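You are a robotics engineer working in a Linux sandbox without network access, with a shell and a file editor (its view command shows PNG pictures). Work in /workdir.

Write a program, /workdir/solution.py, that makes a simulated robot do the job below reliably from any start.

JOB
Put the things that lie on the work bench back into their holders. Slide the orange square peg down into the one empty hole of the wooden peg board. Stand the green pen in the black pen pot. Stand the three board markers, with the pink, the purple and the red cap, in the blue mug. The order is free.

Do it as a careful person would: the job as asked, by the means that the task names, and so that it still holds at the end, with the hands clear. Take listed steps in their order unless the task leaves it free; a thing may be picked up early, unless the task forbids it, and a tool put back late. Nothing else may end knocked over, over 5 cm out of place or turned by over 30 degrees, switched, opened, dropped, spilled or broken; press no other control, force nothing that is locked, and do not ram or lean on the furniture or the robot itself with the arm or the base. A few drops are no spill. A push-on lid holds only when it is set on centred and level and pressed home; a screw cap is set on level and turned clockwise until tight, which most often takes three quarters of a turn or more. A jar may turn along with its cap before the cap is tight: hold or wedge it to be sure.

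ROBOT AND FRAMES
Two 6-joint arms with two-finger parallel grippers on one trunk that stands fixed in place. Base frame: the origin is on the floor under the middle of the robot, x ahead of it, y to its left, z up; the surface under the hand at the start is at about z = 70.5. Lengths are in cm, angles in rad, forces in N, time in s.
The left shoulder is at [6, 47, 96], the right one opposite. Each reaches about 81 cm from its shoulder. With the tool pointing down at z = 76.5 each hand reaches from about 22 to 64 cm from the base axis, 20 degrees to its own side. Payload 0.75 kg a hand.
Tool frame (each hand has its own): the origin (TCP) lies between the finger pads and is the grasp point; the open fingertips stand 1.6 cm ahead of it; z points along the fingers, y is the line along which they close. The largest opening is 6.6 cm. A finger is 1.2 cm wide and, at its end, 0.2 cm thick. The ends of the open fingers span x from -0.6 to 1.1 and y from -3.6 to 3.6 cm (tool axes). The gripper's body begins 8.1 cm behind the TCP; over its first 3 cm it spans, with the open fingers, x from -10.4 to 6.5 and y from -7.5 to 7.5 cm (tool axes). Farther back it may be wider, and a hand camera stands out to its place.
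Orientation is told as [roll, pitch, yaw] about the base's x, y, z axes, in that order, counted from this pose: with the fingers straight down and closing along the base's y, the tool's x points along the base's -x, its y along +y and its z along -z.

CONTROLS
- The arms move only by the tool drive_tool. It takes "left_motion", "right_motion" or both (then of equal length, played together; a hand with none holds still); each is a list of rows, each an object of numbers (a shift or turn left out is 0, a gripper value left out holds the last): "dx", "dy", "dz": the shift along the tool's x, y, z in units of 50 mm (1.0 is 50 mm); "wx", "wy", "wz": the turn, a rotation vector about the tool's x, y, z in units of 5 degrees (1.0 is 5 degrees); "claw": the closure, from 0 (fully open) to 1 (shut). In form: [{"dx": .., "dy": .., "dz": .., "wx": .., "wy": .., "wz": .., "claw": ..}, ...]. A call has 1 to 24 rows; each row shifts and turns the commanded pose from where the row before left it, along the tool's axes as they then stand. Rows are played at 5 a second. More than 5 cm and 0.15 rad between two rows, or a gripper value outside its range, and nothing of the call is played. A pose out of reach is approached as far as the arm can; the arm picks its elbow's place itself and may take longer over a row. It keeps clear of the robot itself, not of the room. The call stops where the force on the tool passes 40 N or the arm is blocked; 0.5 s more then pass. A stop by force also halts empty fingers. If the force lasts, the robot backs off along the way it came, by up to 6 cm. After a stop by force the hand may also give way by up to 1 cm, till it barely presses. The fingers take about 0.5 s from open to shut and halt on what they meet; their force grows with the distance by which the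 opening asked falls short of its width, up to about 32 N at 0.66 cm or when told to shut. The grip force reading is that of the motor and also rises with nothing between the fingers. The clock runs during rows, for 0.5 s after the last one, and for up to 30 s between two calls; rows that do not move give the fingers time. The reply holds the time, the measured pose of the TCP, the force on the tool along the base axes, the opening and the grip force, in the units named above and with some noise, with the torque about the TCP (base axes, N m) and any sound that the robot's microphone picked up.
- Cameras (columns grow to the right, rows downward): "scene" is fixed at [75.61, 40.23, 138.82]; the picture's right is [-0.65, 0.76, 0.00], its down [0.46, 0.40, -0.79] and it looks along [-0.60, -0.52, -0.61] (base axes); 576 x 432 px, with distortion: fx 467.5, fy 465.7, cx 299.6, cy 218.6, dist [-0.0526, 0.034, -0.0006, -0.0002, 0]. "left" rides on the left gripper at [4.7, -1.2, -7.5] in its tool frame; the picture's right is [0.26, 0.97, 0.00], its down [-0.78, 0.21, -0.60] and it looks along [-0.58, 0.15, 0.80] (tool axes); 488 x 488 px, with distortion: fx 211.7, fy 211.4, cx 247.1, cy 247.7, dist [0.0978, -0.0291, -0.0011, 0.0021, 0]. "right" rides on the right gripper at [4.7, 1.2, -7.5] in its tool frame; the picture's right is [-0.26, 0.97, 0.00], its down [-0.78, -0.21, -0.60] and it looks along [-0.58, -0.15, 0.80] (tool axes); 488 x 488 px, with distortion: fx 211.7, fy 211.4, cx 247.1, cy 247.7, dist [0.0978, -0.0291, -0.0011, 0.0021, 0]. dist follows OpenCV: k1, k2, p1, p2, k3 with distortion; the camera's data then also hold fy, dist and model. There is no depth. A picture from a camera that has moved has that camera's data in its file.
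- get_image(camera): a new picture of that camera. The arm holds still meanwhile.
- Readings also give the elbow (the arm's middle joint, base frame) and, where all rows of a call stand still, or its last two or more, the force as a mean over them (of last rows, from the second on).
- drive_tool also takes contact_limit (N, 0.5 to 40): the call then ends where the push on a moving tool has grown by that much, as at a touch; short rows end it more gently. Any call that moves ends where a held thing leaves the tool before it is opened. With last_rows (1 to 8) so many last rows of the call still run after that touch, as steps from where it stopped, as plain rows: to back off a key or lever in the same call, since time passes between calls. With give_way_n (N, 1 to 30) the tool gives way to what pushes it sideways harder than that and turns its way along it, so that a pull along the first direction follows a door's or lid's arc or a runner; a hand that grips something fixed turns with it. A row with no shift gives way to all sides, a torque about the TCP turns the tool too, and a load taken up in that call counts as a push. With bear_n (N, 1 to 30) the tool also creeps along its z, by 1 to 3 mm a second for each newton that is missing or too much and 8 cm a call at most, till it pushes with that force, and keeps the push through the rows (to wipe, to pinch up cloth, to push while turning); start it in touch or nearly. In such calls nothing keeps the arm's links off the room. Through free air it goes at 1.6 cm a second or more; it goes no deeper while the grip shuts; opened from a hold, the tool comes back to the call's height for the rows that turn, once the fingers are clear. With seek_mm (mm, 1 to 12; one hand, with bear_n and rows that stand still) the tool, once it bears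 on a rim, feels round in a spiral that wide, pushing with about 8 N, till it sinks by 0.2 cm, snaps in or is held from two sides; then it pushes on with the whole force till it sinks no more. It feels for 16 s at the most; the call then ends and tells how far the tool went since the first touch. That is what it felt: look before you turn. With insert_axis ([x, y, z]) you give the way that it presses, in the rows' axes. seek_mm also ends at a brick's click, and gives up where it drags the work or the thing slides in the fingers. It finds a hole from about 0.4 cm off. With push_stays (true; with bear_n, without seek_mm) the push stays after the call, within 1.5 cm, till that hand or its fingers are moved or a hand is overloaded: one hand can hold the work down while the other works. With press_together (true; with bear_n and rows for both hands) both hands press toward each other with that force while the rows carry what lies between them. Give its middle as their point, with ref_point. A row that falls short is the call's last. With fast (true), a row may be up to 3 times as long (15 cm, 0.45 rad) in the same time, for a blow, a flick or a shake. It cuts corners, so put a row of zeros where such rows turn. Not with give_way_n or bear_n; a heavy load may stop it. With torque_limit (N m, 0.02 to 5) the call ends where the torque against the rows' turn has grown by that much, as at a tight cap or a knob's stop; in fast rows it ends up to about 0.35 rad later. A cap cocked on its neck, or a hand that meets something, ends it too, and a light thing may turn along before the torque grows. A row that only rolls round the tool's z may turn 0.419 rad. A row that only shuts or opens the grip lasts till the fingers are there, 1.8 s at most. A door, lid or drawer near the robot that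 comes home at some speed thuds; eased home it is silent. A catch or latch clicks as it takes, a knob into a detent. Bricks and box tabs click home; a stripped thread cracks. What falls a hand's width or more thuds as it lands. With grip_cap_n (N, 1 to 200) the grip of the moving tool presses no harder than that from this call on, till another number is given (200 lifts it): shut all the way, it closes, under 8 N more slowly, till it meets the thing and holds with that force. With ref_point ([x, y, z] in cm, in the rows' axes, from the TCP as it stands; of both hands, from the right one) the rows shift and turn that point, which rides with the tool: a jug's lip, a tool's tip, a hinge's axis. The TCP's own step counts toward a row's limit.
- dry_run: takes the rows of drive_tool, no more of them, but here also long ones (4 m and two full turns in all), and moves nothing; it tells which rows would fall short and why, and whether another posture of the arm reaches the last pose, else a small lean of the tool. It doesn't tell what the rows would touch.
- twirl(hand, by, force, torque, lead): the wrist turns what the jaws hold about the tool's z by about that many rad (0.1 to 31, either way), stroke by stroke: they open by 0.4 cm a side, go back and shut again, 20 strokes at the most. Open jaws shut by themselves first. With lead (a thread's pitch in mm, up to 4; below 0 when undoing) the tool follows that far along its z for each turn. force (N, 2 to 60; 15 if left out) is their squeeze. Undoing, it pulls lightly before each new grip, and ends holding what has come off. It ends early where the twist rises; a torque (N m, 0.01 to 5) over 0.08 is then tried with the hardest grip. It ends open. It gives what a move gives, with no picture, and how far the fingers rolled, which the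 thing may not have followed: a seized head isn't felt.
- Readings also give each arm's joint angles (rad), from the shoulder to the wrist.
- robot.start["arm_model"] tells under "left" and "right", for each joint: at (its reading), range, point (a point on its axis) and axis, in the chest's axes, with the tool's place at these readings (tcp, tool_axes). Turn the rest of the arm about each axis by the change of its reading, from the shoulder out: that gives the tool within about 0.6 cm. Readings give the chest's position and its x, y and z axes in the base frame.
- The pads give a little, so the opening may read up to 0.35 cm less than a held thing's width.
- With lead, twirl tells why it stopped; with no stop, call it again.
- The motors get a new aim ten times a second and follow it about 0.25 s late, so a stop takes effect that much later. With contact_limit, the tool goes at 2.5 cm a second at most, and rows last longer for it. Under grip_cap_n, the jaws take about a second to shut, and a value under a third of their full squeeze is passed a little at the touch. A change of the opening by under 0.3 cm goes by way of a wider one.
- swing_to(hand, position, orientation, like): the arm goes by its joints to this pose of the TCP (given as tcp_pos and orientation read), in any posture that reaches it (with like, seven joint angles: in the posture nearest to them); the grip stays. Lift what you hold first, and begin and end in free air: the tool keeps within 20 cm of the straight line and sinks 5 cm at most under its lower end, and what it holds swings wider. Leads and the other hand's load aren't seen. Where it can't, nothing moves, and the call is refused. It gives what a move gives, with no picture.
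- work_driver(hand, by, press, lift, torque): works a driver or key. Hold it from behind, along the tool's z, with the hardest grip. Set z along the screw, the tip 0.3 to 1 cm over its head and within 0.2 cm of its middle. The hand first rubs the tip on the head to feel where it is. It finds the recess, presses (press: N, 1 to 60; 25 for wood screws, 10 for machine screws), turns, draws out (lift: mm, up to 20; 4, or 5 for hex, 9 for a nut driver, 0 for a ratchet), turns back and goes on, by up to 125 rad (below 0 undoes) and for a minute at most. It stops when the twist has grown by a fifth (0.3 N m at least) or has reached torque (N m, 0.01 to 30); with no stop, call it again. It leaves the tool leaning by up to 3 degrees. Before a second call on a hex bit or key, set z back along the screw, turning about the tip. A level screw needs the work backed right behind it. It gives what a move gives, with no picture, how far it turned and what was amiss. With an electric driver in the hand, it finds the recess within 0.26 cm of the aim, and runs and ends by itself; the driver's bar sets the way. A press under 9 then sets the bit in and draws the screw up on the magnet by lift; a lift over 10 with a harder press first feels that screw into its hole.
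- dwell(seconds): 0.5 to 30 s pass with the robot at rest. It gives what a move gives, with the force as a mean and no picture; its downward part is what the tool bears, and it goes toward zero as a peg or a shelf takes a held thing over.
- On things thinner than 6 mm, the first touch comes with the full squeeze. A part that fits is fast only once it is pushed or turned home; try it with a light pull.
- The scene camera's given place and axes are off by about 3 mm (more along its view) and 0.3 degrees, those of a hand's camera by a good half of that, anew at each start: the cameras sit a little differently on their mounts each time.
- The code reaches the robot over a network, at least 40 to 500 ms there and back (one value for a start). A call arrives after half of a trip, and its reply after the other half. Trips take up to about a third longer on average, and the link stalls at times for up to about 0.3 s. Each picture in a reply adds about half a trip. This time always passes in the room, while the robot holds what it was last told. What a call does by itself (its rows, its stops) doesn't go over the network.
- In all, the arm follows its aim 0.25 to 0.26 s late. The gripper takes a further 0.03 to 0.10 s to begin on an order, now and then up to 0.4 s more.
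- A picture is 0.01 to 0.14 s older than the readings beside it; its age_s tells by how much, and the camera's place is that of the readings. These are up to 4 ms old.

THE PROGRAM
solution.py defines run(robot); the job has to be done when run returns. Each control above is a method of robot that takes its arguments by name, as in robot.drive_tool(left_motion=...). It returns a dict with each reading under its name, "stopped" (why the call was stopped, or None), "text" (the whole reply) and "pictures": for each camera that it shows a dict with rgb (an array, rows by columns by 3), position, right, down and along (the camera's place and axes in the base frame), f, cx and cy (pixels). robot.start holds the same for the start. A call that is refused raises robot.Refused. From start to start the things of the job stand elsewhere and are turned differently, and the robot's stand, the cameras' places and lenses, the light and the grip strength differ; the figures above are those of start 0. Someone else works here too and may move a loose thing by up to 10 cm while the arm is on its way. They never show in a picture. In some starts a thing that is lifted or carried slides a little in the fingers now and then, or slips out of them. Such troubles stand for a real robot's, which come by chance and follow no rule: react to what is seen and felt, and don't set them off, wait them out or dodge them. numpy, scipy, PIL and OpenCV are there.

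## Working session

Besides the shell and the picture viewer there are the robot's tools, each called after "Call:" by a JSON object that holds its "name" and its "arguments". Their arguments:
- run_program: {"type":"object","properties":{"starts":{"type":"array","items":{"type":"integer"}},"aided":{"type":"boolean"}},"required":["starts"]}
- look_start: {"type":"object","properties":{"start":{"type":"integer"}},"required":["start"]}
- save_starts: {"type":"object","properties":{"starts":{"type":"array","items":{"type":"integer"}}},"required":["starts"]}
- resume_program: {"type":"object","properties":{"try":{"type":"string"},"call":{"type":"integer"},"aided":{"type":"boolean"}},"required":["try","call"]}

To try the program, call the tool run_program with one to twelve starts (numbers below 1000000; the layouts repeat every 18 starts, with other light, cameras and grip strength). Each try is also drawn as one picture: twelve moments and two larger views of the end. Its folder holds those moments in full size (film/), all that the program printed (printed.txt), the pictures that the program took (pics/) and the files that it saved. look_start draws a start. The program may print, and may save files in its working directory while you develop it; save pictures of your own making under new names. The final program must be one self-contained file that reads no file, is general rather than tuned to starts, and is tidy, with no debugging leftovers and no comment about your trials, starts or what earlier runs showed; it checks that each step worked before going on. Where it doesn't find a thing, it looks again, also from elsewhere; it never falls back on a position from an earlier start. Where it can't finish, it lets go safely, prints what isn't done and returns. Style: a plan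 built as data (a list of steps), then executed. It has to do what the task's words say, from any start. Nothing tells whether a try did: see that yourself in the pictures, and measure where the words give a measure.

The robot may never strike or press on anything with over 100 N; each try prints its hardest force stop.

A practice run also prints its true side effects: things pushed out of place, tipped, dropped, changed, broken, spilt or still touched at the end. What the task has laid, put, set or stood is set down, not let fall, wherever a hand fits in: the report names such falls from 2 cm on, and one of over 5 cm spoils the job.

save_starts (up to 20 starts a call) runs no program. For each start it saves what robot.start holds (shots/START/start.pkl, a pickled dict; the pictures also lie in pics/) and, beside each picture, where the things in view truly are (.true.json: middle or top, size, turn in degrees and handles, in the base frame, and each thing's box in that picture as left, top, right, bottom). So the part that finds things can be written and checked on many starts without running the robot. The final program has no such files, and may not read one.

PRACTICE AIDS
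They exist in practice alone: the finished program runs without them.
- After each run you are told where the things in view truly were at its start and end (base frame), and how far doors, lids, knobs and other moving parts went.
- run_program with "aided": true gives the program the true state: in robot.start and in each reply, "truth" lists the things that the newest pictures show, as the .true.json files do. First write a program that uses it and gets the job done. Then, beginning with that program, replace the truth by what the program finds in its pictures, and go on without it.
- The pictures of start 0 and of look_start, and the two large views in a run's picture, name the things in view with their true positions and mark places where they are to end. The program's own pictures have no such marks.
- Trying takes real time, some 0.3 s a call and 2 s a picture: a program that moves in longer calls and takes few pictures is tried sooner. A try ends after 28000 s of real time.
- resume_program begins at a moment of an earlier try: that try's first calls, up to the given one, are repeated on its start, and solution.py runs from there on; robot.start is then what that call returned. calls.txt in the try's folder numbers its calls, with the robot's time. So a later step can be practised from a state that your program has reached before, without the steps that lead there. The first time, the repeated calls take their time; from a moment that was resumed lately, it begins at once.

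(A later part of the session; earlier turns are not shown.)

```bash
cd /workdir && cat src/d_arms.py
```

```text
# ---------------------------------------------------------------- the arms

UPPER_ARM, ELBOW_SET, FOREARM, TOOL = np.hypot(30, 6), np.arctan2(6, 30), 30.0, 20.0
FINGERS_DOWN = np.diag([-1.0, 1.0, -1.0])
TCP, FULL_OPENING, FINGERTIP = np.zeros(3), 6.6, 1.6
PLATFORM_EDGE, PLATFORM_TOP = 17.5, 85.2
PLATFORM = balls(corners([16.7], np.arange(-60, 61, 2), [79.3, 81.8, 84.4]), 1.0)
PLATFORM_BODY = Solid.around(corners([-30, PLATFORM_EDGE], [-60, 60], [78.5, PLATFORM_TOP]))

# The joint angles that are used: elbow up, wrist bent one way, away from the joints' ends.
# The elbow stays well bent, as in a stretched arm the joints' friction reads as a large force.
JOINT_LOW = np.array([-2.9, -1.7, 0.78, -2.95, 0.25, -2.98])
JOINT_HIGH = np.array([2.9, 1.2, 2.95, 2.95, 2.15, 2.98])
JOINT_EASE = np.array([0.3, 0.2, 0.45, 0.45, 0.4, 0.4])

# How far friction leaves each joint from its aim after it has risen, and after it has sunk.
JOINT_LAG = np.array([[-3, -6, -9, -5, -5, -4], [4, 34, 9, 4, 8, 5]]) / 1000


def shoulder(side):
    return np.array([6.0, 47.0 * side, 96.0])


def forward(side, joints):
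    """The elbow's place and the tool's pose of the left (1) or right (-1) arm."""
    q = np.moveaxis(joints, -1, 0)
    swing = about(EZ, -side * q[0])
    elbow = shoulder(side) + UPPER_ARM * (swing @ about(EY, q[1] + ELBOW_SET))[..., 2]
    forearm = swing @ about(EY, q[1] + q[2])
    tool = forearm @ about(EZ, -side * q[3]) @ about(EY, q[4]) @ about(EZ, -side * q[5])
    return elbow, frame(tool, elbow + FOREARM * forearm[..., 2] + TOOL * tool[..., 2])


def backward(side, pose):
    """The joint angles for a tool's pose; the elbow comes out straight where it is too far."""
    wrist = pose[..., :3, 3] - TOOL * pose[..., :3, 2] - shoulder(side)
    x, y, z = np.moveaxis(wrist, -1, 0)
    cosine = (norm(wrist) ** 2 - UPPER_ARM ** 2 - FOREARM ** 2) / (2 * UPPER_ARM * FOREARM)
    swing, bend = np.arctan2(y, x), np.arccos(np.clip(cosine, -1, 1))
    lean = (np.arctan2(np.hypot(x, y), z)
            - np.arctan2(FOREARM * np.sin(bend), UPPER_ARM + FOREARM * np.cos(bend)))
    rest = about(EY, -lean - bend) @ about(EZ, -swing) @ pose[..., :3, :3]
    return np.stack([-side * swing, lean - ELBOW_SET, bend + ELBOW_SET,
                     -side * np.arctan2(rest[..., 1, 2], rest[..., 0, 2]),
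                     np.arccos(np.clip(rest[..., 2, 2], -1, 1)),
                     -side * np.arctan2(rest[..., 2, 1], -rest[..., 2, 0])], -1)


def strain(joints):
    """A cost that grows toward the ends of the joints' ranges and is endless beyond them."""
    room = np.minimum(joints - JOINT_LOW, JOINT_HIGH - joints) / JOINT_EASE
    costs = ramp(room, 1, 0) ** 2 + 3 * ramp(room, 0.4, 0) ** 2
    return np.where(room.min(-1) < 0, np.inf, costs.sum(-1))


def eased(count):
    return np.sin(np.linspace(0, np.pi / 2, count + 1)[1:]) ** 2


FINGER = Solid.around(np.vstack([corners([-half, half], across, [along]) for along, half, across in (
    (FINGERTIP, 0.6, (0.0, 0.22)), (-5.2, 2.7, (0.85, 3.0)), (-7.3, 2.7, (1.1, 3.0)))]))
UPPER_PARTS = [Solid.around(corners([-2.2, 2.2], [-2.2, 2.2], [0, 30])),
               Solid.around(np.vstack([corners([-2], [-3, 3], [26.5, 32]),
                                       corners([2, 8.5], [-4.8, 4.8], [26, 32.5])]))]
FOREARM_PART = Solid.around(drum(4.2, [-2, 33], 8))


def fingers(opening):
    return [FINGER.at(frame(about(EZ, turn)) @ frame(None, opening / 2 * EY)) for turn in (0, np.pi)]


def hand_body(side):
    """Rail, camera, bracket and wrist in the tool's axes."""
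    return [Solid.around(points) for points in (
        corners([-3.6, 2.6], [-7.5, 7.5], [-10.5, -7.3]),
        corners([2, 6.5], [-2.3 * side, -0.1 * side], [-9.6, -7.0]),
        corners([-11.4, -3], [-2.6, 2.6], [-16, -10.8]),
        drum(3.9, [-23.5, -10.5], 8))]


class Arm:
    """One arm: where it truly is, and how to bring it somewhere in spite of its friction."""

    def __init__(self, robot, hand):
        self.robot, self.hand, self.side = robot, hand, 1 if hand == "left" else -1
        self.body = hand_body(self.side)
        self.offsets, self.base, self.mount_error = np.zeros(6), np.eye(4), np.eye(4)
        self.lag = JOINT_LAG.copy()
        self.load, self.grip = None, None   # the held thing, and the tool's pose in its axes
        self.take_readings(robot.start)
        self.aim, self.aim_known = self.joints, False
        camera = View(robot.start["pictures"][hand]).pose
        self.mount = inverse(forward(self.side, self.joints)[1]) @ camera

    def take_readings(self, reply):
        turn = Rotation.from_euler("xyz", reply[self.hand + "_orientation"]).as_matrix()
        self.joints = backward(self.side, frame(turn @ FINGERS_DOWN, reply[self.hand + "_tcp_pos"]))
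        self.opening = reply[self.hand + "_grip_width"]

    def links(self, joints):
        elbow, tool = forward(self.side, joints + self.offsets)
        return carry(self.base, elbow), self.base @ tool

    @property
    def pose(self):
        return self.links(self.joints)[1]

    def camera(self, joints):
        return self.links(joints)[1] @ self.mount @ self.mount_error

    def solve(self, poses):
        return backward(self.side, inverse(self.base) @ poses) - self.offsets

    def solids(self, joints):
        elbow, tool = self.links(joints)
        swing, lean, bend = (joints + self.offsets)[:3]
        upper = self.base @ frame(about(EZ, -self.side * swing) @ about(EY, lean), shoulder(self.side))
        return [*(part.at(tool) for part in fingers(self.opening) + self.body),
                *(part.at(upper) for part in UPPER_PARTS),
                FOREARM_PART.at(frame(upper[:3, :3] @ about(EY, bend), elbow))]

    def rows(self, aims):
        """Rows for drive_tool that lead from the present aim through these."""
        poses = [forward(self.side, self.aim)[1]]
        for last, aim in zip([self.aim, *aims], aims):
            change = difference(forward(self.side, aim)[1], poses[-1])
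            count = int(max(norm(change[:3]) / 4.4, norm(change[3:]) / 0.135)) + 1
            poses.extend(forward(self.side, np.linspace(last, aim, count + 1)[1:])[1])
        steps = inverse(poses[:-1]) @ np.array(poses[1:])
        values = np.c_[steps[:, :3, 3] / 5, np.degrees(spin_of(steps[:, :3, :3])) / 5]
        return [dict(zip(("dx", "dy", "dz", "wx", "wy", "wz"), row)) for row in values.tolist()]

    def drive(self, rows, **options):
        for first in range(0, len(rows), 24):
            reply = self.robot.drive_tool(**{self.hand + "_motion": rows[first:first + 24]}, **options)
            self.take_readings(reply)
            if reply["stopped"]:
                self.aim, self.aim_known = self.joints - self.lag.mean(0), False
                raise Trouble(f"the {self.hand} arm stopped: {reply['stopped']}")

    def follow(self, path, free=True):
        """Moves through these joint angles, each joint led by as much as it lags."""
        start = goal = self.joints
        lead, sinking, aims = self.aim - start, np.zeros(6, int), []
        moved = np.zeros(6, bool)
        for joints in path:
            moves = np.abs(joints - goal) > 6e-4
            sinking = np.where(moves, joints < goal, sinking)
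            lead = np.where(moves, -self.lag[sinking, range(6)], lead)
            if not aims:
                aims.append(start + lead)
            goal, moved = np.where(moves, joints, goal), moved | moves
            aims.append(goal + lead)
        rows, self.aim = self.rows(aims + 2 * aims[-1:]), aims[-1]
        self.drive(rows)
        if free and self.aim_known:
            miss = moved * np.clip(self.joints - goal, -0.015, 0.015)
            self.lag += 0.2 * miss
            self.lag[sinking, range(6)] += 0.45 * miss
            self.lag = np.sort(np.clip(self.lag, JOINT_LAG - 0.035, JOINT_LAG + 0.035), 0)

    def slide(self, pose, step=1.0, free=True):
        """Moves the tool along a straight line."""
        start = self.pose
        change = difference(pose, start)
        shares = eased(int(apart(pose, start) / step) + 2)[:, None]
        path = self.solve(frame(spin(shares * change[3:]) @ start[:3, :3],
                                start[:3, 3] + shares * change[:3]))
        if np.abs(np.diff(np.vstack([self.joints, path]), axis=0)).max() > 0.4:
            raise Trouble(f"the {self.hand} arm cannot move straight there")
        self.follow(path, free)

    def nudge(self, point, goal, free=True):
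        """Brings a point of the tool a short way to the goal, leaving the wrist as it is."""
        now = carry(self.pose, point)
        slopes = (carry(self.links(self.joints + 1e-4 * np.eye(6)[:3])[1], point) - now) / 1e-4
        change = np.r_[np.linalg.solve(slopes.T, goal - now), 0, 0, 0]
        count = int(norm(goal - now) / 0.4) + 1
        self.follow(self.joints + eased(count)[:, None] * change, free)

    def settle(self, point, goal, sideways, upward, tries=4):
        """Nudges till the point is within these distances of the goal; tells whether it is."""
        for left in range(tries, -1, -1):
            miss = goal - carry(self.pose, point)
            if norm(miss[:2]) < sideways and abs(miss[2]) < upward:
                return True
            if left:
                self.nudge(point, goal)
        return False

    def touch_down(self, goal):
        """Sinks the last bit to the goal; where the fingers meet something, stops pressing on it."""
        for _ in range(3):
            self.nudge(TCP, goal, free=False)
            if self.pose[2, 3] < goal[2] + 0.1:
                break
        aim = self.joints - np.clip(self.joints - self.aim, *self.lag)
        rows, self.aim = self.rows([aim]), aim
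        self.drive(rows)

    def swing(self, joints):
        """Moves by the joints in free air, after which the aim is known exactly."""
        pose = forward(self.side, joints)[1]
        angles = Rotation.from_matrix(pose[:3, :3] @ FINGERS_DOWN).as_euler("xyz")
        reply = self.robot.swing_to(hand=self.hand, position=pose[:3, 3].tolist(),
                                    orientation=angles.tolist(), like=np.insert(joints, 2, 0).tolist())
        self.take_readings(reply)
        self.aim, self.aim_known = joints, not reply["stopped"]
        if reply["stopped"]:
            self.aim = self.joints - self.lag.mean(0)
            raise Trouble(f"the {self.hand} arm stopped: {reply['stopped']}")

    def open_to(self, opening, rows=3):
        widths = np.linspace(self.opening, opening, rows + 1)[1:]
        self.drive([{"claw": float(np.clip(1 - width / FULL_OPENING, 0, 1))}
                    for width in (*widths, opening)])


class Calibration:
    """Fits joint offsets, camera mounts, the robot's place and the grain map's scale to the
    camera poses that were measured on that map."""

    SPREAD = np.array(2 * ([0.05] * 6 + [0.15] * 3 + [0.003] * 3) + [0.6] * 3 + [0.005] * 3 + [0.012])
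    NOISE = np.diag([0.05] * 3 + [0.002] * 3) ** 2
    MIDDLE = np.array([40, 0, BENCH])

    def __init__(self, arms):
        self.arms, self.scale = arms, 1.0
        self.values = np.zeros(len(self.SPREAD))
        self.samples = {arm: [] for arm in arms}

    def apply(self, values):
        *own, shared, (excess,) = np.split(values * self.SPREAD, [12, 24, 30])
        self.scale = 1 + excess
        for arm, part in zip(self.arms, own):
            arm.offsets, arm.mount_error = part[:6], twist(part[6:])
            arm.base = frame(None, self.MIDDLE) @ twist(shared) @ frame(None, -self.MIDDLE)

    def onto_map(self, pose):
        return shifted(pose, (pose[..., :3, 3] - self.MIDDLE) * (self.scale - 1))

    def off_map(self, pose):
        return shifted(pose, (pose[..., :3, 3] - self.MIDDLE) * (1 / self.scale - 1))

    def misses(self, values):
        self.apply(values)
        misses = [values]
        for arm, samples in self.samples.items():
            if samples:
                joints, poses, scales = map(np.array, zip(*samples))
                miss = difference(self.onto_map(arm.camera(joints)), poses)
                miss = np.einsum("nij,nj->ni", scales, miss)
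                misses.append((miss / (1 + (miss ** 2).sum(1, keepdims=True) / 25) ** 0.25).ravel())
        return np.concatenate(misses)

    def add(self, arm, joints, pose, weight):
        spread = 50 * np.linalg.inv(weight) + self.NOISE
        self.samples[arm].append((joints, pose, np.linalg.inv(np.linalg.cholesky(spread))))
        self.values = least_squares(self.misses, self.values, max_nfev=25, ftol=1e-4).x
        self.apply(self.values)
```

```bash
cd /workdir && cat src/e_sight.py src/f_planner.py
```

```text
# ---------------------------------------------------------------- keeping track of the things

@dataclass(eq=False)
class Thing:
    name: str
    model: Model
    pose: np.ndarray = None     # None while it is lost
    holder: "Thing" = None      # the holder in which it stands
    fresh: bool = False         # whether the last look for it showed it
    not_at: tuple = ()          # poses at which a hand came for it in vain

    @property
    def is_known(self):
        return self.fresh and not (isinstance(self.model, Board) and self.model.empty is None)

    def solids(self):
        return [solid.at(self.pose) for solid in self.model.solids]

    def spheres(self, pose=None):
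        pose = self.pose if pose is None else pose
        return np.c_[carry(pose, self.model.spheres[:, :3]), self.model.spheres[:, 3]]

    def may_be_at(self, pose, views):
        """Where a hand came for it in vain, only a hand's camera is believed."""
        return (all(apart(pose, other) > 3 for other in self.not_at)
                or any(view.sees(self.spheres(pose)[:, :3]).mean() > 0.6 for view in views[:-1]))

    def stands_in(self, holder, pose):
        """Whether a rod in this pose reaches from the holder's floor up through its mouth."""
        foot, head = sorted(self.model.ends(inverse(holder.pose) @ pose), key=lambda end: end[2])
        model = holder.model
        at_mouth = foot + (head - foot) * (model.height - foot[2]) / max(head[2] - foot[2], 1)
        if isinstance(model, Board):
            return (model.empty is not None and foot[2] < model.floor + 0.6
                    and norm(at_mouth[:2] - (0, model.empty)) < 0.8)
        return (foot[2] < model.floor + 2 and head[2] > model.height
                and max(norm(foot[:2]), norm(at_mouth[:2])) < model.inner - self.model.radius + 0.7)


def overlap(spheres, others):
    gaps = norm(spheres[:, None, :3] - others[:, :3]) - spheres[:, None, 3] - others[:, 3]
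    return (gaps.min(1) < -0.6).mean()


class Sight:
    """Takes pictures; learns from them where the hands and the things are."""

    def __init__(self, robot, arms, things):
        self.robot, self.arms, self.things = robot, arms, things
        self.calibration = Calibration(arms)
        self.hues = {name: [] for name in ("scene", "left", "right")}
        self.grain = None

    def picture(self, camera):
        return self.robot.get_image(camera=camera)["pictures"][camera]

    def with_known_hue(self, camera, view):
        if view.wood.mean() > 0.12 or not self.hues[camera]:
            self.hues[camera].append(view.hue_of_wood())
        view.wood_hue = np.nanmedian(self.hues[camera], 0)
        return view

    def scene_view(self):
        screens = [solid for arm in self.arms for solid in arm.solids(arm.joints)]
        view = View(self.picture("scene"), screens + [PLATFORM_BODY], slack=0.2)
        view.pose = self.calibration.off_map(view.pose)
        return self.with_known_hue("scene", view)

    def hand_view(self, arm, picture=None):
        view = View(picture or self.picture(arm.hand), slack=0.03, good_up_to=15)
        joints = backward(arm.side, view.pose @ inverse(arm.mount))

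        def place_view(pose):
            tool = pose @ inverse(arm.mount @ arm.mount_error)
            view.pose, view.screens = pose, [finger.at(tool) for finger in fingers(arm.opening)]

        place_view(self.calibration.onto_map(arm.camera(joints)))
        found = self.grain.locate(view, 8 if len(self.calibration.samples[arm]) < 2 else 2)
        if found:
            self.calibration.add(arm, joints, *found)
        place_view(arm.camera(joints))
        return self.with_known_hue(arm.hand, view)

    def is_calibrated(self, arm):
        return len(self.calibration.samples[arm]) >= 4

    def solids(self, *without):
        return [solid for thing in self.things if thing.pose is not None and thing not in without
                for solid in thing.solids()]

    def look(self, arm=None):
        views = ([self.hand_view(arm)] if arm else []) + [self.scene_view()]
        self.update(views)
        return views

    def update(self, views):
        held = [arm.load for arm in self.arms]
        for arm in self.arms:
            if arm.load:
                self.follow_held(arm, views)
        resting = [thing for thing in self.things if thing not in held and not thing.holder]
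        fits = {thing: self.follow_resting(thing, views) for thing in resting}
        self.find_again({thing: fits[thing] for thing in resting if not thing.fresh}, views)
        for holder in self.holders():
            self.follow_contents(holder, views)
            if holder.fresh:
                self.find_details(holder, views)
        self.find_again({thing: Fit(thing.pose, 0, 0, 0) for thing in self.things
                         if thing.holder and not thing.fresh}, views)

    def holders(self):
        return [thing for thing in self.things
                if not isinstance(thing.model, Rod) and thing.pose is not None]

    def contents(self, holder):
        return [thing for thing in self.things if thing.holder is holder]

    def move(self, thing, pose):
        for content in self.contents(thing):
            content.pose = pose @ inverse(thing.pose) @ content.pose
            content.fresh &= bool(apart(pose, thing.pose) < 2)
        thing.pose, thing.fresh, thing.holder = pose, True, None
        if isinstance(thing.model, Rod):
            thing.holder = next((h for h in self.holders() if thing.stands_in(h, pose)), None)

    def follow_resting(self, thing, views):
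        """Updates a thing that is about where it was; gives its fit there."""
        thing.fresh = False
        if thing.pose is None:
            return None
        model, others = thing.model, self.solids(thing)
        if len(views) > 1 and not model.is_on_bench(thing.pose):
            fit = refine_aslant(model, thing.pose, views, others, 0.6)
        else:
            fit = refine(model, thing.pose, views, on_bench(model, 0.7), 0.7, others)
        if fit.score > SURE and thing.may_be_at(fit.pose, views):
            self.move(thing, fit.pose)
        return fit

    def offers(self, thing, at_old_place, views, others):
        """Places where the thing may be now, each with the margin by which it convinces."""
        model = thing.model
        gone = at_old_place is None or at_old_place.seen > 0.45
        fits = [fit for view in views for fit in search(model, view, views, others)
                if fit.seen > (0.45 if gone else 0.7)]
        # In one picture a standing peg can look like a lying one; it is safer to take it for standing.
        offers = [(fit.score - (LIKELY if gone else SURE) - 0.1 * model.is_toppled(fit.pose), fit.pose)
                  for fit in fits]
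        if gone and at_old_place:
            offers.append((at_old_place.score - LIKELY + 0.05 * (at_old_place.score > LIKELY),
                           at_old_place.pose))
        best = max([margin for margin, _ in offers], default=0)
        if gone and isinstance(model, Rod) and best < SURE - LIKELY - 0.04:
            fits = search_aslant(model, views, others) if len(views) > 1 else []
            for cup, upward in product(self.holders(), (1, -1) if best <= 0 else ()):
                if isinstance(cup.model, Cup):
                    fits += search_cup(model, upward, cup.model, cup.pose[:3, 3], views, others)
            offers += [(fit.score - LIKELY - 0.08, fit.pose) for fit in fits if fit.seen > 0.4]
        return offers

    def find_again(self, lost, views):
        """Searches all views for the lost things and gives each the best place that is free."""
        others = self.solids(*lost)
        offers = [(margin, thing, pose) for thing in lost
                  for margin, pose in self.offers(thing, lost[thing], views, others)
                  if margin > 0 and thing.may_be_at(pose, views)]
        for _, thing, pose in sorted(offers, key=lambda offer: -offer[0]):
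            taken = [other.spheres() for other in self.things if other.pose is not None
                     and other.holder is not thing and (other.fresh or other not in lost)]
            if not thing.fresh and all(overlap(thing.spheres(pose), other) < 0.2 for other in taken):
                self.move(thing, pose)

    def find_details(self, holder, views):
        model, others = holder.model, self.solids(holder)
        if isinstance(model, Mug):
            holder.pose = model.oriented(holder.pose, views, others)
        if isinstance(model, Board) and not self.contents(holder):
            votes = model.emptiness(holder.pose, views, others)
            if np.diff(np.sort(votes))[-1] > 0.25 and model.HOLES[np.argmax(votes)] != model.empty:
                holder.model = Board(model.HOLES[np.argmax(votes)])

    def follow_contents(self, holder, views):
        """Updates what stands in a holder; a rod in a cup may have leaned over to anywhere."""
        contents = self.contents(holder)
        if (all(thing.fresh for thing in contents)
                and all(norm((arm.pose - holder.pose)[:2, 3]) > 12 for arm in self.arms)):
            return
        fits = {thing: refine_standing(thing.model, thing.pose, views, self.solids(thing))
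                for thing in contents}
        doubtful = [thing for thing in contents
                    if fits[thing].score < SURE or not thing.stands_in(holder, fits[thing].pose)]
        for thing in contents:
            thing.fresh = thing not in doubtful
            if thing.fresh:
                thing.pose = fits[thing].pose
        found = [(thing, fits[thing], 0.04) for thing in doubtful]
        if holder.fresh and isinstance(holder.model, Cup):
            others = self.solids(*doubtful)
            found += [(thing, fit, 0) for thing in doubtful for fit in search_cup(
                thing.model, np.sign(thing.pose[2, 2]), holder.model, holder.pose[:3, 3], views, others)]
        found.sort(key=lambda offer: offer[1].score + 0.3 * offer[1].seen + offer[2], reverse=True)
        for thing, fit, _ in found:
            taken = [other.spheres() for other in contents if other.fresh]
            if (not thing.fresh and fit.score > LIKELY and thing.stands_in(holder, fit.pose)
                    and all(overlap(thing.spheres(fit.pose), other) < 0.4 for other in taken)):
                thing.pose, thing.fresh = fit.pose, True

    def follow_held(self, arm, views):
        """Measures how the held thing sits between the fingers."""
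        thing, tool = arm.load, arm.pose
        thing.pose = tool @ inverse(arm.grip)
        fit = fit_held(thing.model, thing.pose, tool, views, self.solids(thing))
        thing.fresh = fit.score > LIKELY
        if thing.fresh:
            thing.pose, arm.grip = fit.pose, inverse(fit.pose) @ tool

    def look_closely(self, arm, holder):
        """Measures the held thing against the holder right beside it, on which the views are pinned."""
        views = self.look(arm)
        fit = refine(holder.model, holder.pose, views, on_bench(holder.model, 0.3), 0.3, self.solids(holder))
        if fit.score > LIKELY:
            holder.pose = fit.pose
            for view, shift in zip(views, fit.shifts):
                view.centre, view.slack = view.centre + shift, 0.04
            self.follow_held(arm, views)


# ---------------------------------------------------------------- planning

QUARTERS = np.arange(4) * np.pi / 2
TIP_CLEARANCE = 0.12
CAMERA = np.array([4.7, 0, -7.5])


@dataclass
class Seats:
    """Poses in which a thing may be left, their costs, and from how high it comes down to them."""
    poses: np.ndarray
    costs: np.ndarray
    rise: float


@dataclass
class Reach:
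    """How a hand takes or leaves a thing."""
    arm: Arm
    pose: np.ndarray    # the tool's
    grip: np.ndarray    # the tool's pose in the thing's axes
    opening: float
    rise: float
    cost: float

    def raised(self, height):
        return shifted(self.pose, height * EZ)


def grips_of(model, choices):
    """Grips across the rod, at several angles to it and with the camera on either side."""
    leans = (25, 35, 45, 55, 65, 90) if model.square else (56, 64, 72, 80, 90, 100)
    for (end, distance, cost), lean, flip in product(choices, np.radians(leans), (1, -1)):
        along = np.cos(lean) * end * EZ + np.sin(lean) * EX
        across = flip * end * EY
        middle = end * (distance - model.length / 2) * EZ
        grip = frame(np.c_[np.cross(across, along), across, along], middle - 0.8 * along)
        # The camera should have the holder in sight: past a peg, and from above over a cup.
        blind = ramp(abs(carry(grip, CAMERA)[0]), 5, 1.5) if model.square else 0.7 * (flip < 0)
        yield grip, cost + 1.5 * blind


def upright(model, feet):
    """Poses of a rod that stands in these frames on either of its ends."""
    ways = frame(about(EY, np.array([0, np.pi])), model.length / 2 * EZ)
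    return (feet[:, None] @ ways).reshape(-1, 4, 4)


def lowest(poses, solids):
    return carry(poses, np.vstack([solid.points for solid in solids]))[..., 2].min(-1)


def hand_gap(tools, solids, spheres):
    local = carry(inverse(tools), spheres[:, :3])
    return np.min([(solid.gap(local) - spheres[:, 3]).min(-1) for solid in solids], 0)


def crowding(gap):
    return np.inf if gap < 0.2 else 3 * ramp(gap, 1.6, 0.2) ** 2


class Planner:
    """Chooses grips, places and ways that the arms can reach without touching anything."""

    def __init__(self, sight):
        self.sight, self.arms, self.things = sight, sight.arms, sight.things
        self.failures = []      # poses of the tool at which something went wrong
        self.snags = []         # places at which the held thing's foot met something

    def obstacles(self, *without):
        return np.vstack([PLATFORM] + [thing.spheres() for thing in self.things
                                       if thing.pose is not None and thing not in without])

    def clearance(self, arm, joints, opening, spheres):
        """For each row of joint angles, the room left around the arm."""
        elbows, tools = arm.links(joints)
        spheres = spheres[norm(spheres[:, None, :3] - tools[::3, :3, 3]).min(1) < 36]
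        spheres = np.vstack([spheres, PLATFORM[0]])
        as_read = forward(arm.side, joints)[1]
        points = carry(tools, np.vstack([part.points for part in fingers(opening) + arm.body]))
        return np.min([
            hand_gap(tools, fingers(opening), spheres),
            hand_gap(tools, arm.body, spheres) - 0.4,
            hand_gap(as_read, arm.body, PLATFORM[np.abs(PLATFORM[:, 1] - as_read[0, 1, 3]) < 30]) + 0.1,
            segment_gap(spheres, elbows, carry(tools, -TOOL * EZ)) - 4.2,
            lowest(tools, arm.body) - BENCH - 2.3,
            np.maximum(points[..., 0] - PLATFORM_EDGE, points[..., 2] - PLATFORM_TOP).min(-1)], 0)

    def choose(self, arm, tools, costs, grips, opening, rise, spheres, bound):
        """The cheapest of the tool's poses to which the arm can come straight down, or None."""
        heights = np.r_[0, 1.5, np.linspace(3, rise, 4)][:, None] * EZ
        costs = costs + np.maximum(strain(arm.solve(tools)),
                                   strain(arm.solve(shifted(tools, rise * EZ))))
        for failed in self.failures:
            costs = costs + 1.5 * (apart(tools, failed) < 1.5)
        best = None
        for index in np.argsort(costs)[:40]:
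            if costs[index] >= bound:
                break
            joints = arm.solve(shifted(tools[index], heights))
            if np.isinf(strain(joints)).any() or np.abs(np.diff(joints, axis=0)).max() > 1:
                continue
            cost = costs[index] + crowding(self.clearance(arm, joints, opening, spheres).min())
            if cost < bound:
                best, bound = Reach(arm, tools[index], grips[index], opening, rise, cost), cost
        return best

    def take(self, arm, thing, grip, pose=None, near=None):
        """The best way to take the thing with about this grip, or None."""
        model, pose = thing.model, thing.pose if pose is None else pose
        rolls = QUARTERS if model.square else 0.17 * np.arange(-3, 4)
        if not model.square and abs(pose[2, 2]) > 0.3:
            rolls = np.arange(24) * np.pi / 12
        rise = 6.0 + (thing.holder.model.height if thing.holder else 0)
        rolled, opening = pose @ frame(about(EZ, rolls)), 2 * model.radius + 1.4
        tools = rolled @ grip
        short = BENCH + TIP_CLEARANCE - lowest(tools, fingers(opening))
        back = np.maximum(short, 0) / np.maximum(-tools[:, 2, 2], 0.01)
        grips = grip @ frame(None, -back[:, None] * EZ)
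        # Close to the robot only a hand that leans sideways gets down; its grip is shallow.
        leaning = ramp(np.abs(tools[:, 2, 1]), 0.2, 0.35)
        costs = np.where(back < 0.7 + 0.55 * leaning, 6 * back * (back + leaning), np.inf)
        if near is not None:
            costs = np.where(apart(tools, near) < 6, costs, np.inf)
        return self.choose(arm, rolled @ grips, costs, grips, opening, rise,
                           self.obstacles(thing), np.inf)

    def leave(self, arm, thing, grip, seats, bound=np.inf, near=None):
        """The best way to leave a thing that is held with this grip on one of the seats, or None."""
        opening = 2 * thing.model.radius + 1.2
        tools = seats.poses @ grip
        lift = np.maximum(BENCH + TIP_CLEARANCE - lowest(tools, fingers(opening)), 0)
        usable = (lift < 1.5) & (tools[:, 2, 3] > seats.poses[:, 2, 3] - 1)
        if not usable.any():
            return None
        tools, costs = shifted(tools, lift[:, None] * EZ)[usable], (seats.costs + lift)[usable]
        if near is not None:
            costs = costs + 0.15 * np.minimum(apart(tools, near), 8)
        return self.choose(arm, tools, costs, [grip] * len(tools), opening, seats.rise,
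                           self.obstacles(thing), bound)

    def transfer(self, thing, seats, choices, bound=np.inf):
        """The best way to take the thing such that the same hand can leave it on a seat."""
        takes = []
        for arm, (grip, cost) in product(self.arms, grips_of(thing.model, choices)):
            take = self.take(arm, thing, grip)
            if take:
                takes.append((take.cost + cost, take))
        best = None
        for cost, take in sorted(takes, key=lambda pair: pair[0]):
            leave = cost < bound and self.leave(take.arm, thing, take.grip, seats, bound - cost)
            if leave:
                best, bound = take, cost + leave.cost
        return best

    def seats_in(self, holder, thing):
        if isinstance(holder.model, Board):
            board = holder.model
            feet = holder.pose @ frame(about(EZ, QUARTERS), (0, board.empty, board.floor + 0.1))
            return Seats(upright(thing.model, feet), np.zeros(8), 8.5)
        return self.seats_in_cup(holder, thing)

    def seats_in_cup(self, holder, thing):
        """Leaning toward the rim, each way along the line with most room beside the others."""
        cup, rod = holder.model, thing.model
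        play = cup.inner - rod.radius
        others = np.vstack([balls(np.reshape(self.snags, (-1, 3)), 0.4)]
                           + [other.spheres() for other in self.sight.contents(holder) if other is not thing])
        spots = np.vstack([0 * EZ, 0.3 * play * circle(6), 0.7 * play * circle(12)])
        feet, costs = [], []
        for outward in circle(12):
            axes = unit((play - 0.55) * outward + (cup.height - cup.floor) * EZ - spots)
            starts = holder.pose[:3, 3] + spots + (cup.floor + 0.45) * EZ
            gaps = np.min([segment_gap(others, starts + up * EZ, starts + up * EZ + rod.length * axes)
                           for up in range(0, 15, 2)], 0) - rod.radius
            leans = np.arccos(axes[:, 2])
            cost = 2 * np.maximum(0.8 - gaps, 0) ** 2 + 0.25 * norm(spots - 0.35 * play * outward)
            best = np.argmin(cost)
            tilt = about(unit(np.cross(EZ, axes[best])), leans[best])
            for higher, turn in product((0, 1.1), about(EZ, np.arange(24) * np.pi / 12)):
                feet.append(frame(tilt @ turn, starts[best] + higher * EZ))
                costs.append(cost[best] + 3 * higher)
        rise = (rod.length if len(others) else cup.height - cup.floor) + 1.5
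        return Seats(upright(rod, np.array(feet)), np.repeat(costs, 2), rise)

    def seats_on_bench(self, thing):
        """Free places on the bench, in all the ways in which the thing can rest there."""
        model, spheres = thing.model, self.obstacles(thing)
        ways = [about(EZ, yaw) @ stance[:3, :3] @ about(EY, flip)
                for stance in model.stances for yaw in np.arange(12) * np.pi / 6
                for flip in ((0, np.pi) if stance[2, 2] > 0.5 else (0,))]
        poses = []
        for way, place in product(ways, corners(np.arange(28, 50, 4), np.arange(-24, 25, 4), [0])):
            height = model.length / 2 if abs(way[2, 2]) > 0.5 else model.radius
            poses.append(frame(way, place + (BENCH + height + 0.08) * EZ))
        poses = np.array(poses)
        ends = model.ends(poses)
        gaps = segment_gap(spheres * [1, 1, 0, 1], *np.moveaxis(ends * [1, 1, 1e-3], 1, 0)) - model.radius
        bare = np.array([self.sight.grain.is_bare(np.linspace(*pair, 12)) for pair in ends])
        costs = ramp(gaps, 4, 1.5) + 4 * (1 - bare)
        return Seats(poses[gaps > 1.5], costs[gaps > 1.5], 6.0)

    def seats_on_the_way(self, thing, holder):
        """Places on the bench from which a hand can bring the thing into its holder."""
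        seats, goal = self.seats_on_bench(thing), self.seats_in(holder, thing)
        onward, ways = [], []
        for arm, (grip, cost) in product(self.arms, grips_of(thing.model, thing.model.grips)):
            leave = self.leave(arm, thing, grip, goal)
            if leave:
                ways.append((arm, grip, cost + leave.cost))
                onward.append(cost + leave.cost + strain(arm.solve(seats.poses @ grip)))
        costs = np.full(len(seats.costs), np.inf)
        if ways:
            guesses = seats.costs + np.array(onward)
            for index in np.argsort(guesses.min(0))[:200]:
                for arm, grip, cost in (ways[i] for i in np.argsort(guesses[:, index])[:3]):
                    take = self.take(arm, thing, grip, seats.poses[index])
                    if take:
                        costs[index] = seats.costs[index] + cost + take.cost
                        break
        usable = np.isfinite(costs)
        return Seats(seats.poses[usable], costs[usable], seats.rise)

    def overlook(self, arm, place, turn):
        """Joint angles at which the hand's camera looks down at the place from nearby, or None."""
        heading, tilt, roll = corners(np.arange(12) * np.pi / 6, [0, 0.3, 0.6, 0.9],
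                                      np.arange(8) * np.pi / 4).T
        cameras = about(EZ, heading) @ about(EY, np.pi - tilt) @ about(EZ, roll)
        eyes = np.r_[place[:2], BENCH + 5] - 27 * cameras[:, :, 2]
        joints = arm.solve(frame(cameras, eyes) @ inverse(arm.mount))
        costs = strain(joints) + 2 * tilt * (1 - np.cos(heading - turn)) + np.abs(tilt - 0.3 - turn / 4)
        spheres = self.obstacles(arm.load)
        for index in np.argsort(costs)[:20]:
            if (costs[index] < 4 and arm.links(joints[index])[1][2, 3] > BENCH + 19
                    and self.clearance(arm, joints[[index]], arm.opening, spheres)[0] > 3):
                return joints[index]
        return None

    def route(self, arm, goal):
        """Joint angles that lead to the goal, with the arm lifted no more than is needed."""
        spheres = self.obstacles(arm.load)
        best, shortfall = None, 1.0
        for lifts in sorted(product((0, 0.08, 0.18, 0.32, 0.5), repeat=2), key=sum):
            up, down = np.outer(lifts, np.eye(6)[1])
            stations = [arm.joints, arm.joints - up, goal - down, goal]
            path = [arm.joints]
            for start, end in zip(stations, stations[1:]):
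                effort = np.abs(end - start) @ [60, 60, 45, 12, 25, 0] / 3.2
                count = int(max(effort, np.abs(end - start).max() / 0.085) + 2.9)
                path.extend(start + eased(count)[:, None] * (end - start) if (end != start).any() else [])
            path = np.array(path)
            tools = arm.links(path)[1]
            gaps = self.clearance(arm, path, arm.opening, spheres)
            low = lowest(tools, fingers(arm.opening))
            if arm.load:
                ends = arm.load.model.ends(tools @ inverse(arm.grip))
                radius = 1.3 * arm.load.model.radius
                gaps = np.minimum(gaps, segment_gap(spheres, ends[:, 0], ends[:, 1]) - radius)
                low = np.minimum(low, ends[..., 2].min(1) - radius)
            gaps = np.minimum(gaps, low - BENCH - 2)
            gone = np.r_[0, np.cumsum(apart(tools[1:], tools[:-1]))]
            needed = np.minimum(gaps[0] + 0.15 * gone, gaps[-1] + 0.15 * (gone[-1] - gone))
            lack = (np.minimum(needed - 0.3, 3.0) - gaps).max()
            if lack < shortfall:
                best, shortfall = path[1:], lack
            if lack <= 0:
                break
        if best is None:
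            raise NoWay(f"no clear way for the {arm.hand} arm")
        return best
```

```bash
cd /workdir && cat src/g_job.py; cat src/z_debug.py
```

```text
# ---------------------------------------------------------------- the job

# Poses of the left tool as (place, heading, tilt, roll); the right one's are mirrored.
PARKINGS = (((14, 26, 102), -1.2, 0.0, 0.0), ((30, 57, 102), 0.4, 0.0, 0.0))
VIEWPOINTS = (((33, 16, 95), -0.85, 0.0, 1.5), ((36, 22, 95), -0.7, 0.0, -1.4),
              ((44, 8, 97), -0.8, 0.6, -2.5), ((30, 12, 96), -0.9, 0.0, 0.3),
              ((48, 22, 98), -0.5, 0.5, 2.4), ((28, 32, 97), -0.6, 0.0, -0.4))


def posture(arm, place, heading, tilt, roll):
    turn = (about(EZ, heading * arm.side) @ about(EY, -tilt) @ FINGERS_DOWN
            @ about(EZ, roll * arm.side))
    return backward(arm.side, frame(turn, np.multiply(place, (1, arm.side, 1))))


def parking(arm, eye):
    """The joint angles, of those to wait in, at which the arm hides least of the bench from this eye."""
    bench = corners(np.arange(24, 62, 2), np.arange(-40, 41, 2), [BENCH + 2])

    def hidden(joints):
        return np.any([solid.hides(eye, bench, 1.0) for solid in arm.solids(joints)], 0).sum()

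    return min((posture(arm, *place) for place in PARKINGS), key=hidden)


def foot_in_tool(arm):
    """The lower end of the held thing, in the tool's axes."""
    return carry(inverse(arm.grip), -np.sign(arm.grip[2, 3]) * arm.load.model.length / 2 * EZ)


def is_holding(arm):
    return bool(arm.load) and arm.opening > 0.12


class Job:
    def __init__(self, robot):
        self.robot = robot
        self.arms = [Arm(robot, "left"), Arm(robot, "right")]
        self.things = {name: Thing(name, model) for name, model in (
            ("peg board", Board()), ("blue mug", Mug()), ("pen pot", Pot()),
            ("orange peg", Peg()), ("green pen", Pen()), ("pink marker", Marker("reddish", "pink")),
            ("purple marker", Marker("purple", "purple")), ("red marker", Marker("reddish", "red")))}
        self.sight = Sight(robot, self.arms, list(self.things.values()))
        self.planner = Planner(self.sight)
        eye = View(robot.start["pictures"]["scene"]).eye
        self.parking = {arm: parking(arm, eye) for arm in self.arms}
        self.headroom = {}      # for an arm that has gone down: the height at which it is clear

    # -------- getting about

    def travel(self, arm, joints):
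        self.park(but=arm)
        self.go(arm, joints)

    def go(self, arm, joints):
        self.rise(arm)
        if not arm.aim_known:
            arm.swing(arm.joints - arm.lag.mean(0))
        arm.follow(self.planner.route(arm, joints))

    def rise(self, arm):
        height = self.headroom.pop(arm, 0) - arm.pose[2, 3]
        if height > 0.5:
            arm.slide(shifted(arm.pose, height * EZ))

    def park(self, but=None):
        for arm, joints in self.parking.items():
            if arm is not but and np.abs(arm.joints - joints).max() > 0.2:
                self.go(arm, joints)

    # -------- looking

    def get_to_know_bench(self):
        for arm in self.arms:
            arm.swing(self.parking[arm])
        view = self.sight.scene_view()
        self.sight.grain = GrainMap(view)
        self.sight.update([view])
        for arm in reversed(self.arms):
            self.sight.hand_view(arm, self.robot.start["pictures"][arm.hand])
            for viewpoint in VIEWPOINTS:
                if not self.sight.is_calibrated(arm):
                    self.travel(arm, posture(arm, *viewpoint))
                    view = self.sight.hand_view(arm)
            if not self.sight.is_calibrated(arm):
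                raise Trouble(f"the {arm.hand} camera does not recognise the bench")
            self.sight.update([view, self.sight.scene_view()])

    def viewpoints(self, things):
        """Arms and joint angles to look from: first down at where the things were, then all round."""
        places = [thing.pose[:3, 3] for thing in things if thing.pose is not None]
        for place, turn in product(places, (0, 1.2)):
            for arm in sorted(self.arms, key=lambda arm: -arm.side * place[1]):
                joints = self.planner.overlook(arm, place, turn)
                if joints is not None:
                    yield arm, joints
                    break
        for arm in self.arms:
            for viewpoint in VIEWPOINTS[:4]:
                yield arm, posture(arm, *viewpoint)

    def find(self, *things):
        """Looks from more and more places till each of the things has been seen."""
        missing = set(things)

        def look(arm=None):
            self.sight.look(arm)
            missing.difference_update(thing for thing in things if thing.is_known)
            return not missing

        if look():
            return
        self.park()
        if look():
            return
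        for arm, joints in self.viewpoints(list(missing)):
            with suppress(NoWay):
                self.travel(arm, joints)
                if look(arm):
                    return
        for thing in missing:
            thing.holder = None
        raise Trouble("cannot find the " + " or the ".join(thing.name for thing in missing))

    # -------- taking and leaving

    def take(self, thing, reach, seats):
        """Picks up a thing that is to be left on one of the seats."""
        arm, planned_for = reach.arm, thing.pose
        self.travel(arm, arm.solve(reach.raised(reach.rise)))
        arm.open_to(reach.opening)
        self.sight.look(arm)
        if not thing.fresh or apart(thing.pose, planned_for) > 4:
            thing.not_at += (planned_for,)
            raise Trouble(f"the {thing.name} is not where it was")
        reach = self.planner.take(arm, thing, reach.grip, near=reach.pose)
        if not reach or not self.planner.leave(arm, thing, reach.grip, seats):
            raise Trouble(f"the planned grip does not suit the {thing.name}")
        self.headroom[arm] = reach.pose[2, 3] + reach.rise
        arm.slide(reach.raised(3.5))
        arm.settle(TCP, reach.raised(3.5)[:3, 3], 0.15, 0.4)
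        arm.slide(reach.raised(0.5), 0.7)
        arm.settle(TCP, reach.raised(0.5)[:3, 3], 0.15, 0.25)
        # Only fingertips that touch the bench get round something as thin as the pen.
        arm.touch_down(reach.pose[:3, 3] - max(0.85 - thing.model.radius, 0) * EZ)
        if apart(arm.pose, reach.pose) > 0.8:
            self.planner.failures.append(reach.pose)
            raise Trouble(f"the hand did not get down to the {thing.name}")
        arm.open_to(2 * thing.model.radius + 0.2)
        # As the fingers of a leaning hand close, the lower one rises from the bench.
        risen = abs(arm.pose[2, 1]) * (reach.opening - arm.opening) / 2
        if risen > 0.1:
            arm.touch_down(arm.pose[:3, 3] - risen * EZ)
        grip = reach.grip @ inverse(reach.pose) @ arm.pose
        arm.open_to(0, 2)
        if not -0.5 < arm.opening - 2 * thing.model.radius < 0.4:
            arm.open_to(reach.opening)
            self.planner.failures.append(reach.pose)
            raise Trouble(f"the fingers missed the {thing.name}")
        arm.load, arm.grip, thing.holder = thing, shifted(grip, -grip[1, 3] * EY), None
        self.planner.snags.clear()
        self.rise(arm)

    def aim_at(self, arm, seats, near=None):
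        if not is_holding(arm):
            raise Trouble(f"the {arm.load.name} slipped out")
        reach = self.planner.leave(arm, arm.load, arm.grip, seats, near=near)
        if not reach:
            raise Trouble(f"no way to put down the {arm.load.name} as it is held")
        return reach

    def bring_over(self, arm, seats_now, holder=None):
        """Carries the held thing above a seat, and looks till both are found as expected."""
        reach = self.aim_at(arm, seats_now())
        for _ in range(5):
            self.travel(arm, arm.solve(reach.raised(reach.rise)))
            self.sight.look(arm)
            if holder and not holder.fresh:
                self.find(holder)
                holder = None
            reach = self.aim_at(arm, seats_now(), near=reach.pose)
            if apart(reach.raised(reach.rise), arm.pose) < 3:
                self.headroom[arm] = reach.pose[2, 3] + reach.rise
                return reach
        raise Trouble(f"the {arm.load.name} does not come to rest above its place")

    def lower(self, arm, reach, height):
        """Goes straight down in stages to this height above the seat; stops at what is in the way."""
        foot, start = foot_in_tool(arm), arm.pose[2, 3] - reach.pose[2, 3]
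        for level in np.linspace(start, height, int(abs(start - height) / 1.3) + 2):
            goal, lag = carry(reach.raised(level), foot), arm.lag.copy()
            arm.slide(reach.raised(level), 0.8)
            if not arm.settle(foot, goal, 0.25, 0.3, 2) and norm(carry(arm.pose, foot) - goal) > 0.6:
                arm.lag = lag
                self.planner.failures.append(reach.pose)
                self.planner.snags.append(carry(arm.pose, foot))
                raise Trouble(f"the {arm.load.name} met something on its way down")

    def let_go(self, arm, opening):
        thing = arm.load
        thing.pose = arm.pose @ inverse(arm.grip)
        arm.open_to(opening, 4)
        arm.load = None
        axis = thing.pose[:3, 2] * np.sign(thing.pose[2, 2])
        arm.slide(shifted(arm.pose, 4 * (axis if axis[2] > 0.8 else EZ)), 0.7)
        self.rise(arm)

    def lay_down(self, arm, seats=None):
        thing = arm.load
        seats = seats or self.planner.seats_on_bench(thing)
        reach = self.bring_over(arm, lambda: seats)
        self.lower(arm, reach, 0)
        self.let_go(arm, reach.opening)
        thing.pose = thing.model.at_rest(thing.pose)

    def lower_into_cup(self, arm, cup, reach):
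        self.lower(arm, reach, 0)
        self.sight.look(arm)
        foot = carry(inverse(cup.pose) @ arm.pose, foot_in_tool(arm))
        if not is_holding(arm) or norm(foot[:2]) > cup.model.inner or foot[2] > cup.model.floor + 2:
            raise Trouble(f"the {arm.load.name} did not get down into the {cup.name}")

    def lower_into_hole(self, arm, board, reach):
        depth = board.model.height - board.model.floor - 0.1
        for bias in (0 * EX, 0 * EX, *(0.13 * circle(4))):
            self.lower(arm, reach, depth + 0.8)
            self.sight.look_closely(arm, board)
            reach = self.aim_at(arm, self.planner.seats_in(board, arm.load), near=reach.pose)
            if apart(reach.raised(depth + 0.8), arm.pose) > 2:
                raise Trouble(f"the {board.name} is not where it was")
            foot = foot_in_tool(arm)
            mouth = carry(reach.raised(depth), foot) + bias
            arm.slide(reach.raised(depth + 0.6), 0.3)
            arm.settle(foot, mouth + 0.25 * EZ, 0.05, 0.1, 8)
            for level in (-0.1, -0.45, -0.9):
                arm.nudge(foot, mouth + level * EZ, free=False)
            if carry(arm.pose, foot)[2] < mouth[2] - 0.55:
                for level in (-1.5, -2.1, -depth):
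                    arm.nudge(foot, mouth + level * EZ, free=False)
                if carry(arm.pose, foot)[2] < mouth[2] - depth + 0.5:
                    return
        raise Trouble(f"the {arm.load.name} does not go into the hole")

    def insert(self, arm, holder):
        """Sets the held thing into the holder; where it does not get down, rises and aims anew."""
        thing = arm.load
        lower = self.lower_into_hole if thing.model.square else self.lower_into_cup
        for tries_left in (2, 1, 0):
            reach = self.bring_over(arm, lambda: self.planner.seats_in(holder, thing), holder)
            try:
                lower(arm, holder, reach)
                break
            except Trouble:
                if not tries_left or not is_holding(arm):
                    raise
        self.let_go(arm, reach.opening)
        thing.holder = holder
        self.sight.look(arm)

    def shift_over(self, thing, holder):
        """Lays a thing that no hand can bring straight to its holder where one can."""
        seats = self.planner.seats_on_the_way(thing, holder)
        grips = thing.model.grips + [(1, thing.model.length / 2 - 0.5, 0.0)]
        reach = self.planner.transfer(thing, seats, grips)
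        if reach:
            self.take(thing, reach, seats)
            self.lay_down(reach.arm, seats)
            self.park()

    def put(self, thing, holder):
        for bound in (8, 12, np.inf):
            self.find(thing, holder)
            if thing.holder is holder:
                return
            seats = self.planner.seats_in(holder, thing)
            reach = self.planner.transfer(thing, seats, thing.model.grips, bound)
            if reach:
                self.take(thing, reach, seats)
                self.insert(reach.arm, holder)
                if thing.holder is not holder:
                    raise Trouble(f"the {thing.name} did not stay in the {holder.name}")
                return
            if bound < np.inf:
                self.shift_over(thing, holder)
        raise Trouble(f"no hand can bring the {thing.name} to the {holder.name}")

    def review(self):
        """With the hands clear, looks anew for all that has been put into a holder."""
        self.park()
        stowed = [thing for thing in self.things.values() if thing.holder]
        for thing in stowed:
            thing.fresh = False
        self.find(*stowed)

    # -------- when something goes wrong

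    def set_down(self, arm):
        """Lowers the held thing where it is, till it rests on something, and lets go."""
        self.headroom[arm] = arm.pose[2, 3]
        for _ in range(30):
            goal = shifted(arm.pose, -EZ)
            room = min(lowest(goal, fingers(arm.opening) + arm.body),
                       lowest(goal @ inverse(arm.grip), arm.load.model.solids)) - BENCH
            if room < -0.5 or not arm.settle(TCP, goal[:3, 3], 0.6, 0.5, 2):
                break
        self.let_go(arm, 2 * arm.load.model.radius + 1.2)

    def free_hands(self):
        """Puts down what a hand still holds and gets both hands clear."""
        for arm in self.arms:
            for remedy in (self.rise, self.lay_down, self.lay_down, self.set_down, None):
                if arm.load and not is_holding(arm):
                    arm.load.pose, arm.load = None, None
                if remedy and (arm.load or arm in self.headroom):
                    with suppress(Trouble, self.robot.Refused):
                        remedy(arm)

    def attempt(self, action, *arguments):
        """Carries out an action; tells whether it went through. The hands are empty after it."""
        try:
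            action(*arguments)
            return True
        except (Trouble, self.robot.Refused) as trouble:
            print(f"trouble: {trouble}")
            self.free_hands()
            return False


@dataclass
class Step:
    thing: str
    holder: str

    def __str__(self):
        return f"{self.thing} into the {self.holder}"


PLAN = [
    Step("orange peg", "peg board"),
    Step("pink marker", "blue mug"),
    Step("purple marker", "blue mug"),
    Step("red marker", "blue mug"),
    Step("green pen", "pen pot"),
]
ROUNDS, TRIES = 4, 2


def run(robot):
    job = Job(robot)
    things = job.things

    def open_steps():
        return [step for step in PLAN if things[step.thing].holder is not things[step.holder]]

    if any(job.attempt(job.get_to_know_bench) for _ in range(TRIES)):
        for _ in range(ROUNDS):
            for step in open_steps():
                any(job.attempt(job.put, things[step.thing], things[step.holder]) for _ in range(TRIES))
            job.attempt(job.review)
            if not open_steps():
                break
    any(job.attempt(job.park) for _ in range(TRIES))
    for step in PLAN:
        print("NOT done:" if step in open_steps() else "done:", step)


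# ================================================================ DEBUG ONLY
import pickle as _pk, time as _tm, traceback as _tb, builtins as _bi
np.set_printoptions(precision=2, suppress=True, linewidth=200)
_LOG, _LINES, _ST = [], [], {"t": 0.0, "calls": 0, "truth": None, "pics": []}
def dbg(*a): _LINES.append("[%3d %5.1f] " % (_ST["calls"], _ST["t"]) + " ".join(str(x) for x in a))
def print(*a):
    dbg("PRINT", *a)
    if not str(a[0]).startswith("done"): _bi.print("[%d]" % _ST["calls"], *a)
_ti = Trouble.__init__
def _tinit(s, *a): _ti(s, *a); dbg("RAISE", *a)
Trouble.__init__ = _tinit
class _Spy:
    def __init__(s, r): s.r, s.start, s.Refused = r, r.start, r.Refused
    def __getattr__(s, n):
        def f(**k):
            out = getattr(s.r, n)(**k); _ST["calls"] += 1; _ST["t"] = out.get("t", _ST["t"])
            if out.get("truth"): _ST["truth"] = out["truth"]
            if out.get("stopped") or "short" in out["text"] or "sound" in out["text"] or "heard" in out["text"]:
                dbg("REPLY", n, [l for l in out["text"].split("\n") if not l.startswith(("left_", "right_", "chest", "t:"))])
            return out
        return f
def _wrap(cls, name, after=None, before=None):
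    f = getattr(cls, name)
    def g(self, *a, **k):
        b = before(self, *a, **k) if before else None
        r = f(self, *a, **k)
        if after: after(self, r, b, *a, **k)
        return r
    setattr(cls, name, g)
def _state(s):
    return dict(things={t.name: (None if t.pose is None else t.pose.copy(), t.holder and t.holder.name, t.fresh, getattr(t.model, "empty", None)) for t in s.things},
                arms=[dict(joints=a.joints.copy(), opening=a.opening, load=a.load and a.load.name, grip=a.grip, offsets=a.offsets.copy(), base=a.base.copy(), mount=a.mount, mount_error=a.mount_error, lag=a.lag.copy()) for a in s.arms])
def _vd(v): return dict(rgb=cv2.imencode(".png", v.rgb.astype(np.uint8))[1], pose=v.pose, focal=v.focal, centre=v.centre, dist=v.dist, slack=v.slack, hue=v.wood_hue)
def _upd(s, r, b, views):
    a = _state(s); _LOG.append(dict(call=_ST["calls"], before=b[0], after=a, views=[_vd(v) for v in views], truth=_ST["truth"]))
    out = []
    for t in s.things:
        p0 = b[0]["things"][t.name][0]
        if t.pose is None: out.append(t.name + " LOST")
        elif not t.fresh: out.append(t.name + " unseen")
        elif p0 is None: out.append("%s at %s" % (t.name, t.pose[:3, 3]))
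        elif not any(x.load is t for x in s.arms) and norm(t.pose[:3, 3] - p0[:3, 3]) > 0.5: out.append("%s moved %s" % (t.name, t.pose[:3, 3] - p0[:3, 3]))
    for x, y in zip(s.arms, b[0]["arms"]):
        if x.load:
            d = difference(inverse(x.grip), inverse(y["grip"])); out.append("HOLD %s d%s %s" % (x.load.name, d[:3], np.degrees(d[3:]).round(1)))
    dbg("look#%d %.1fs" % (len(_LOG) - 1, _tm.process_time() - b[1]), "; ".join(out))
_wrap(Sight, "update", _upd, lambda s, v: (_state(s), _tm.process_time()))
def _cal(s, r, b, arm, joints, pose, weight):
    d = difference(s.onto_map(arm.camera(joints)), pose); dbg("  calib", arm.hand, len(s.samples[arm]), "s%.3f" % s.scale, "pred %.2f/%.2f" % (norm(b[:3]), np.degrees(norm(b[3:]))), "res %.2f/%.2f" % (norm(d[:3]), np.degrees(norm(d[3:]))))
_wrap(Calibration, "add", _cal, lambda s, arm, joints, pose, weight: difference(s.onto_map(arm.camera(joints)), pose))
_wrap(GrainMap, "locate", lambda s, r, b, *a: r is None and dbg("  calib none"))
def _desc(r):
    end = -np.sign(r.grip[2, 3])
    return "%s end%+d d%.1f a%.0f f%+.0f cost%.1f at%s q%s" % (r.arm.hand, end, r.grip[2, 3], np.degrees(np.arccos(r.grip[2, 2] * end)), r.grip[1, 1] * end, r.cost, r.pose[:3, 3], r.arm.solve(r.pose))
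_wrap(Job, "take", lambda s, r, b, t, reach, seats: dbg("took width", reach.arm.opening), lambda s, t, reach, seats: dbg("TAKE", t.name, _desc(reach)))
_wrap(Job, "aim_at", lambda s, r, b, *a, **k: dbg("aim", _desc(r)))
_wrap(Job, "let_go", None, lambda s, arm, o: dbg("LET GO foot", carry(arm.pose, foot_in_tool(arm)), "width", arm.opening))
_wrap(Arm, "nudge", lambda s, r, b, p, g, free=True: dbg("    nudge mm", (b * 10).round(1), "->", ((carry(s.pose, p) - g) * 10).round(1)), lambda s, p, g, free=True: carry(s.pose, p) - g)
_wrap(Arm, "open_to", lambda s, r, b, o, rows=3: o == 0 and dbg("shut to", s.opening))
_run = run
def run(robot):
    try: _run(_Spy(robot))
    except Exception: _bi.print(_tb.format_exc()[-1500:])
    finally:
        _bi.print("cpu %.0f" % _tm.process_time())
        open("log.txt", "w").write("\n".join(_LINES) + "\n"); _pk.dump(_LOG, open("log.pkl", "wb"))
```

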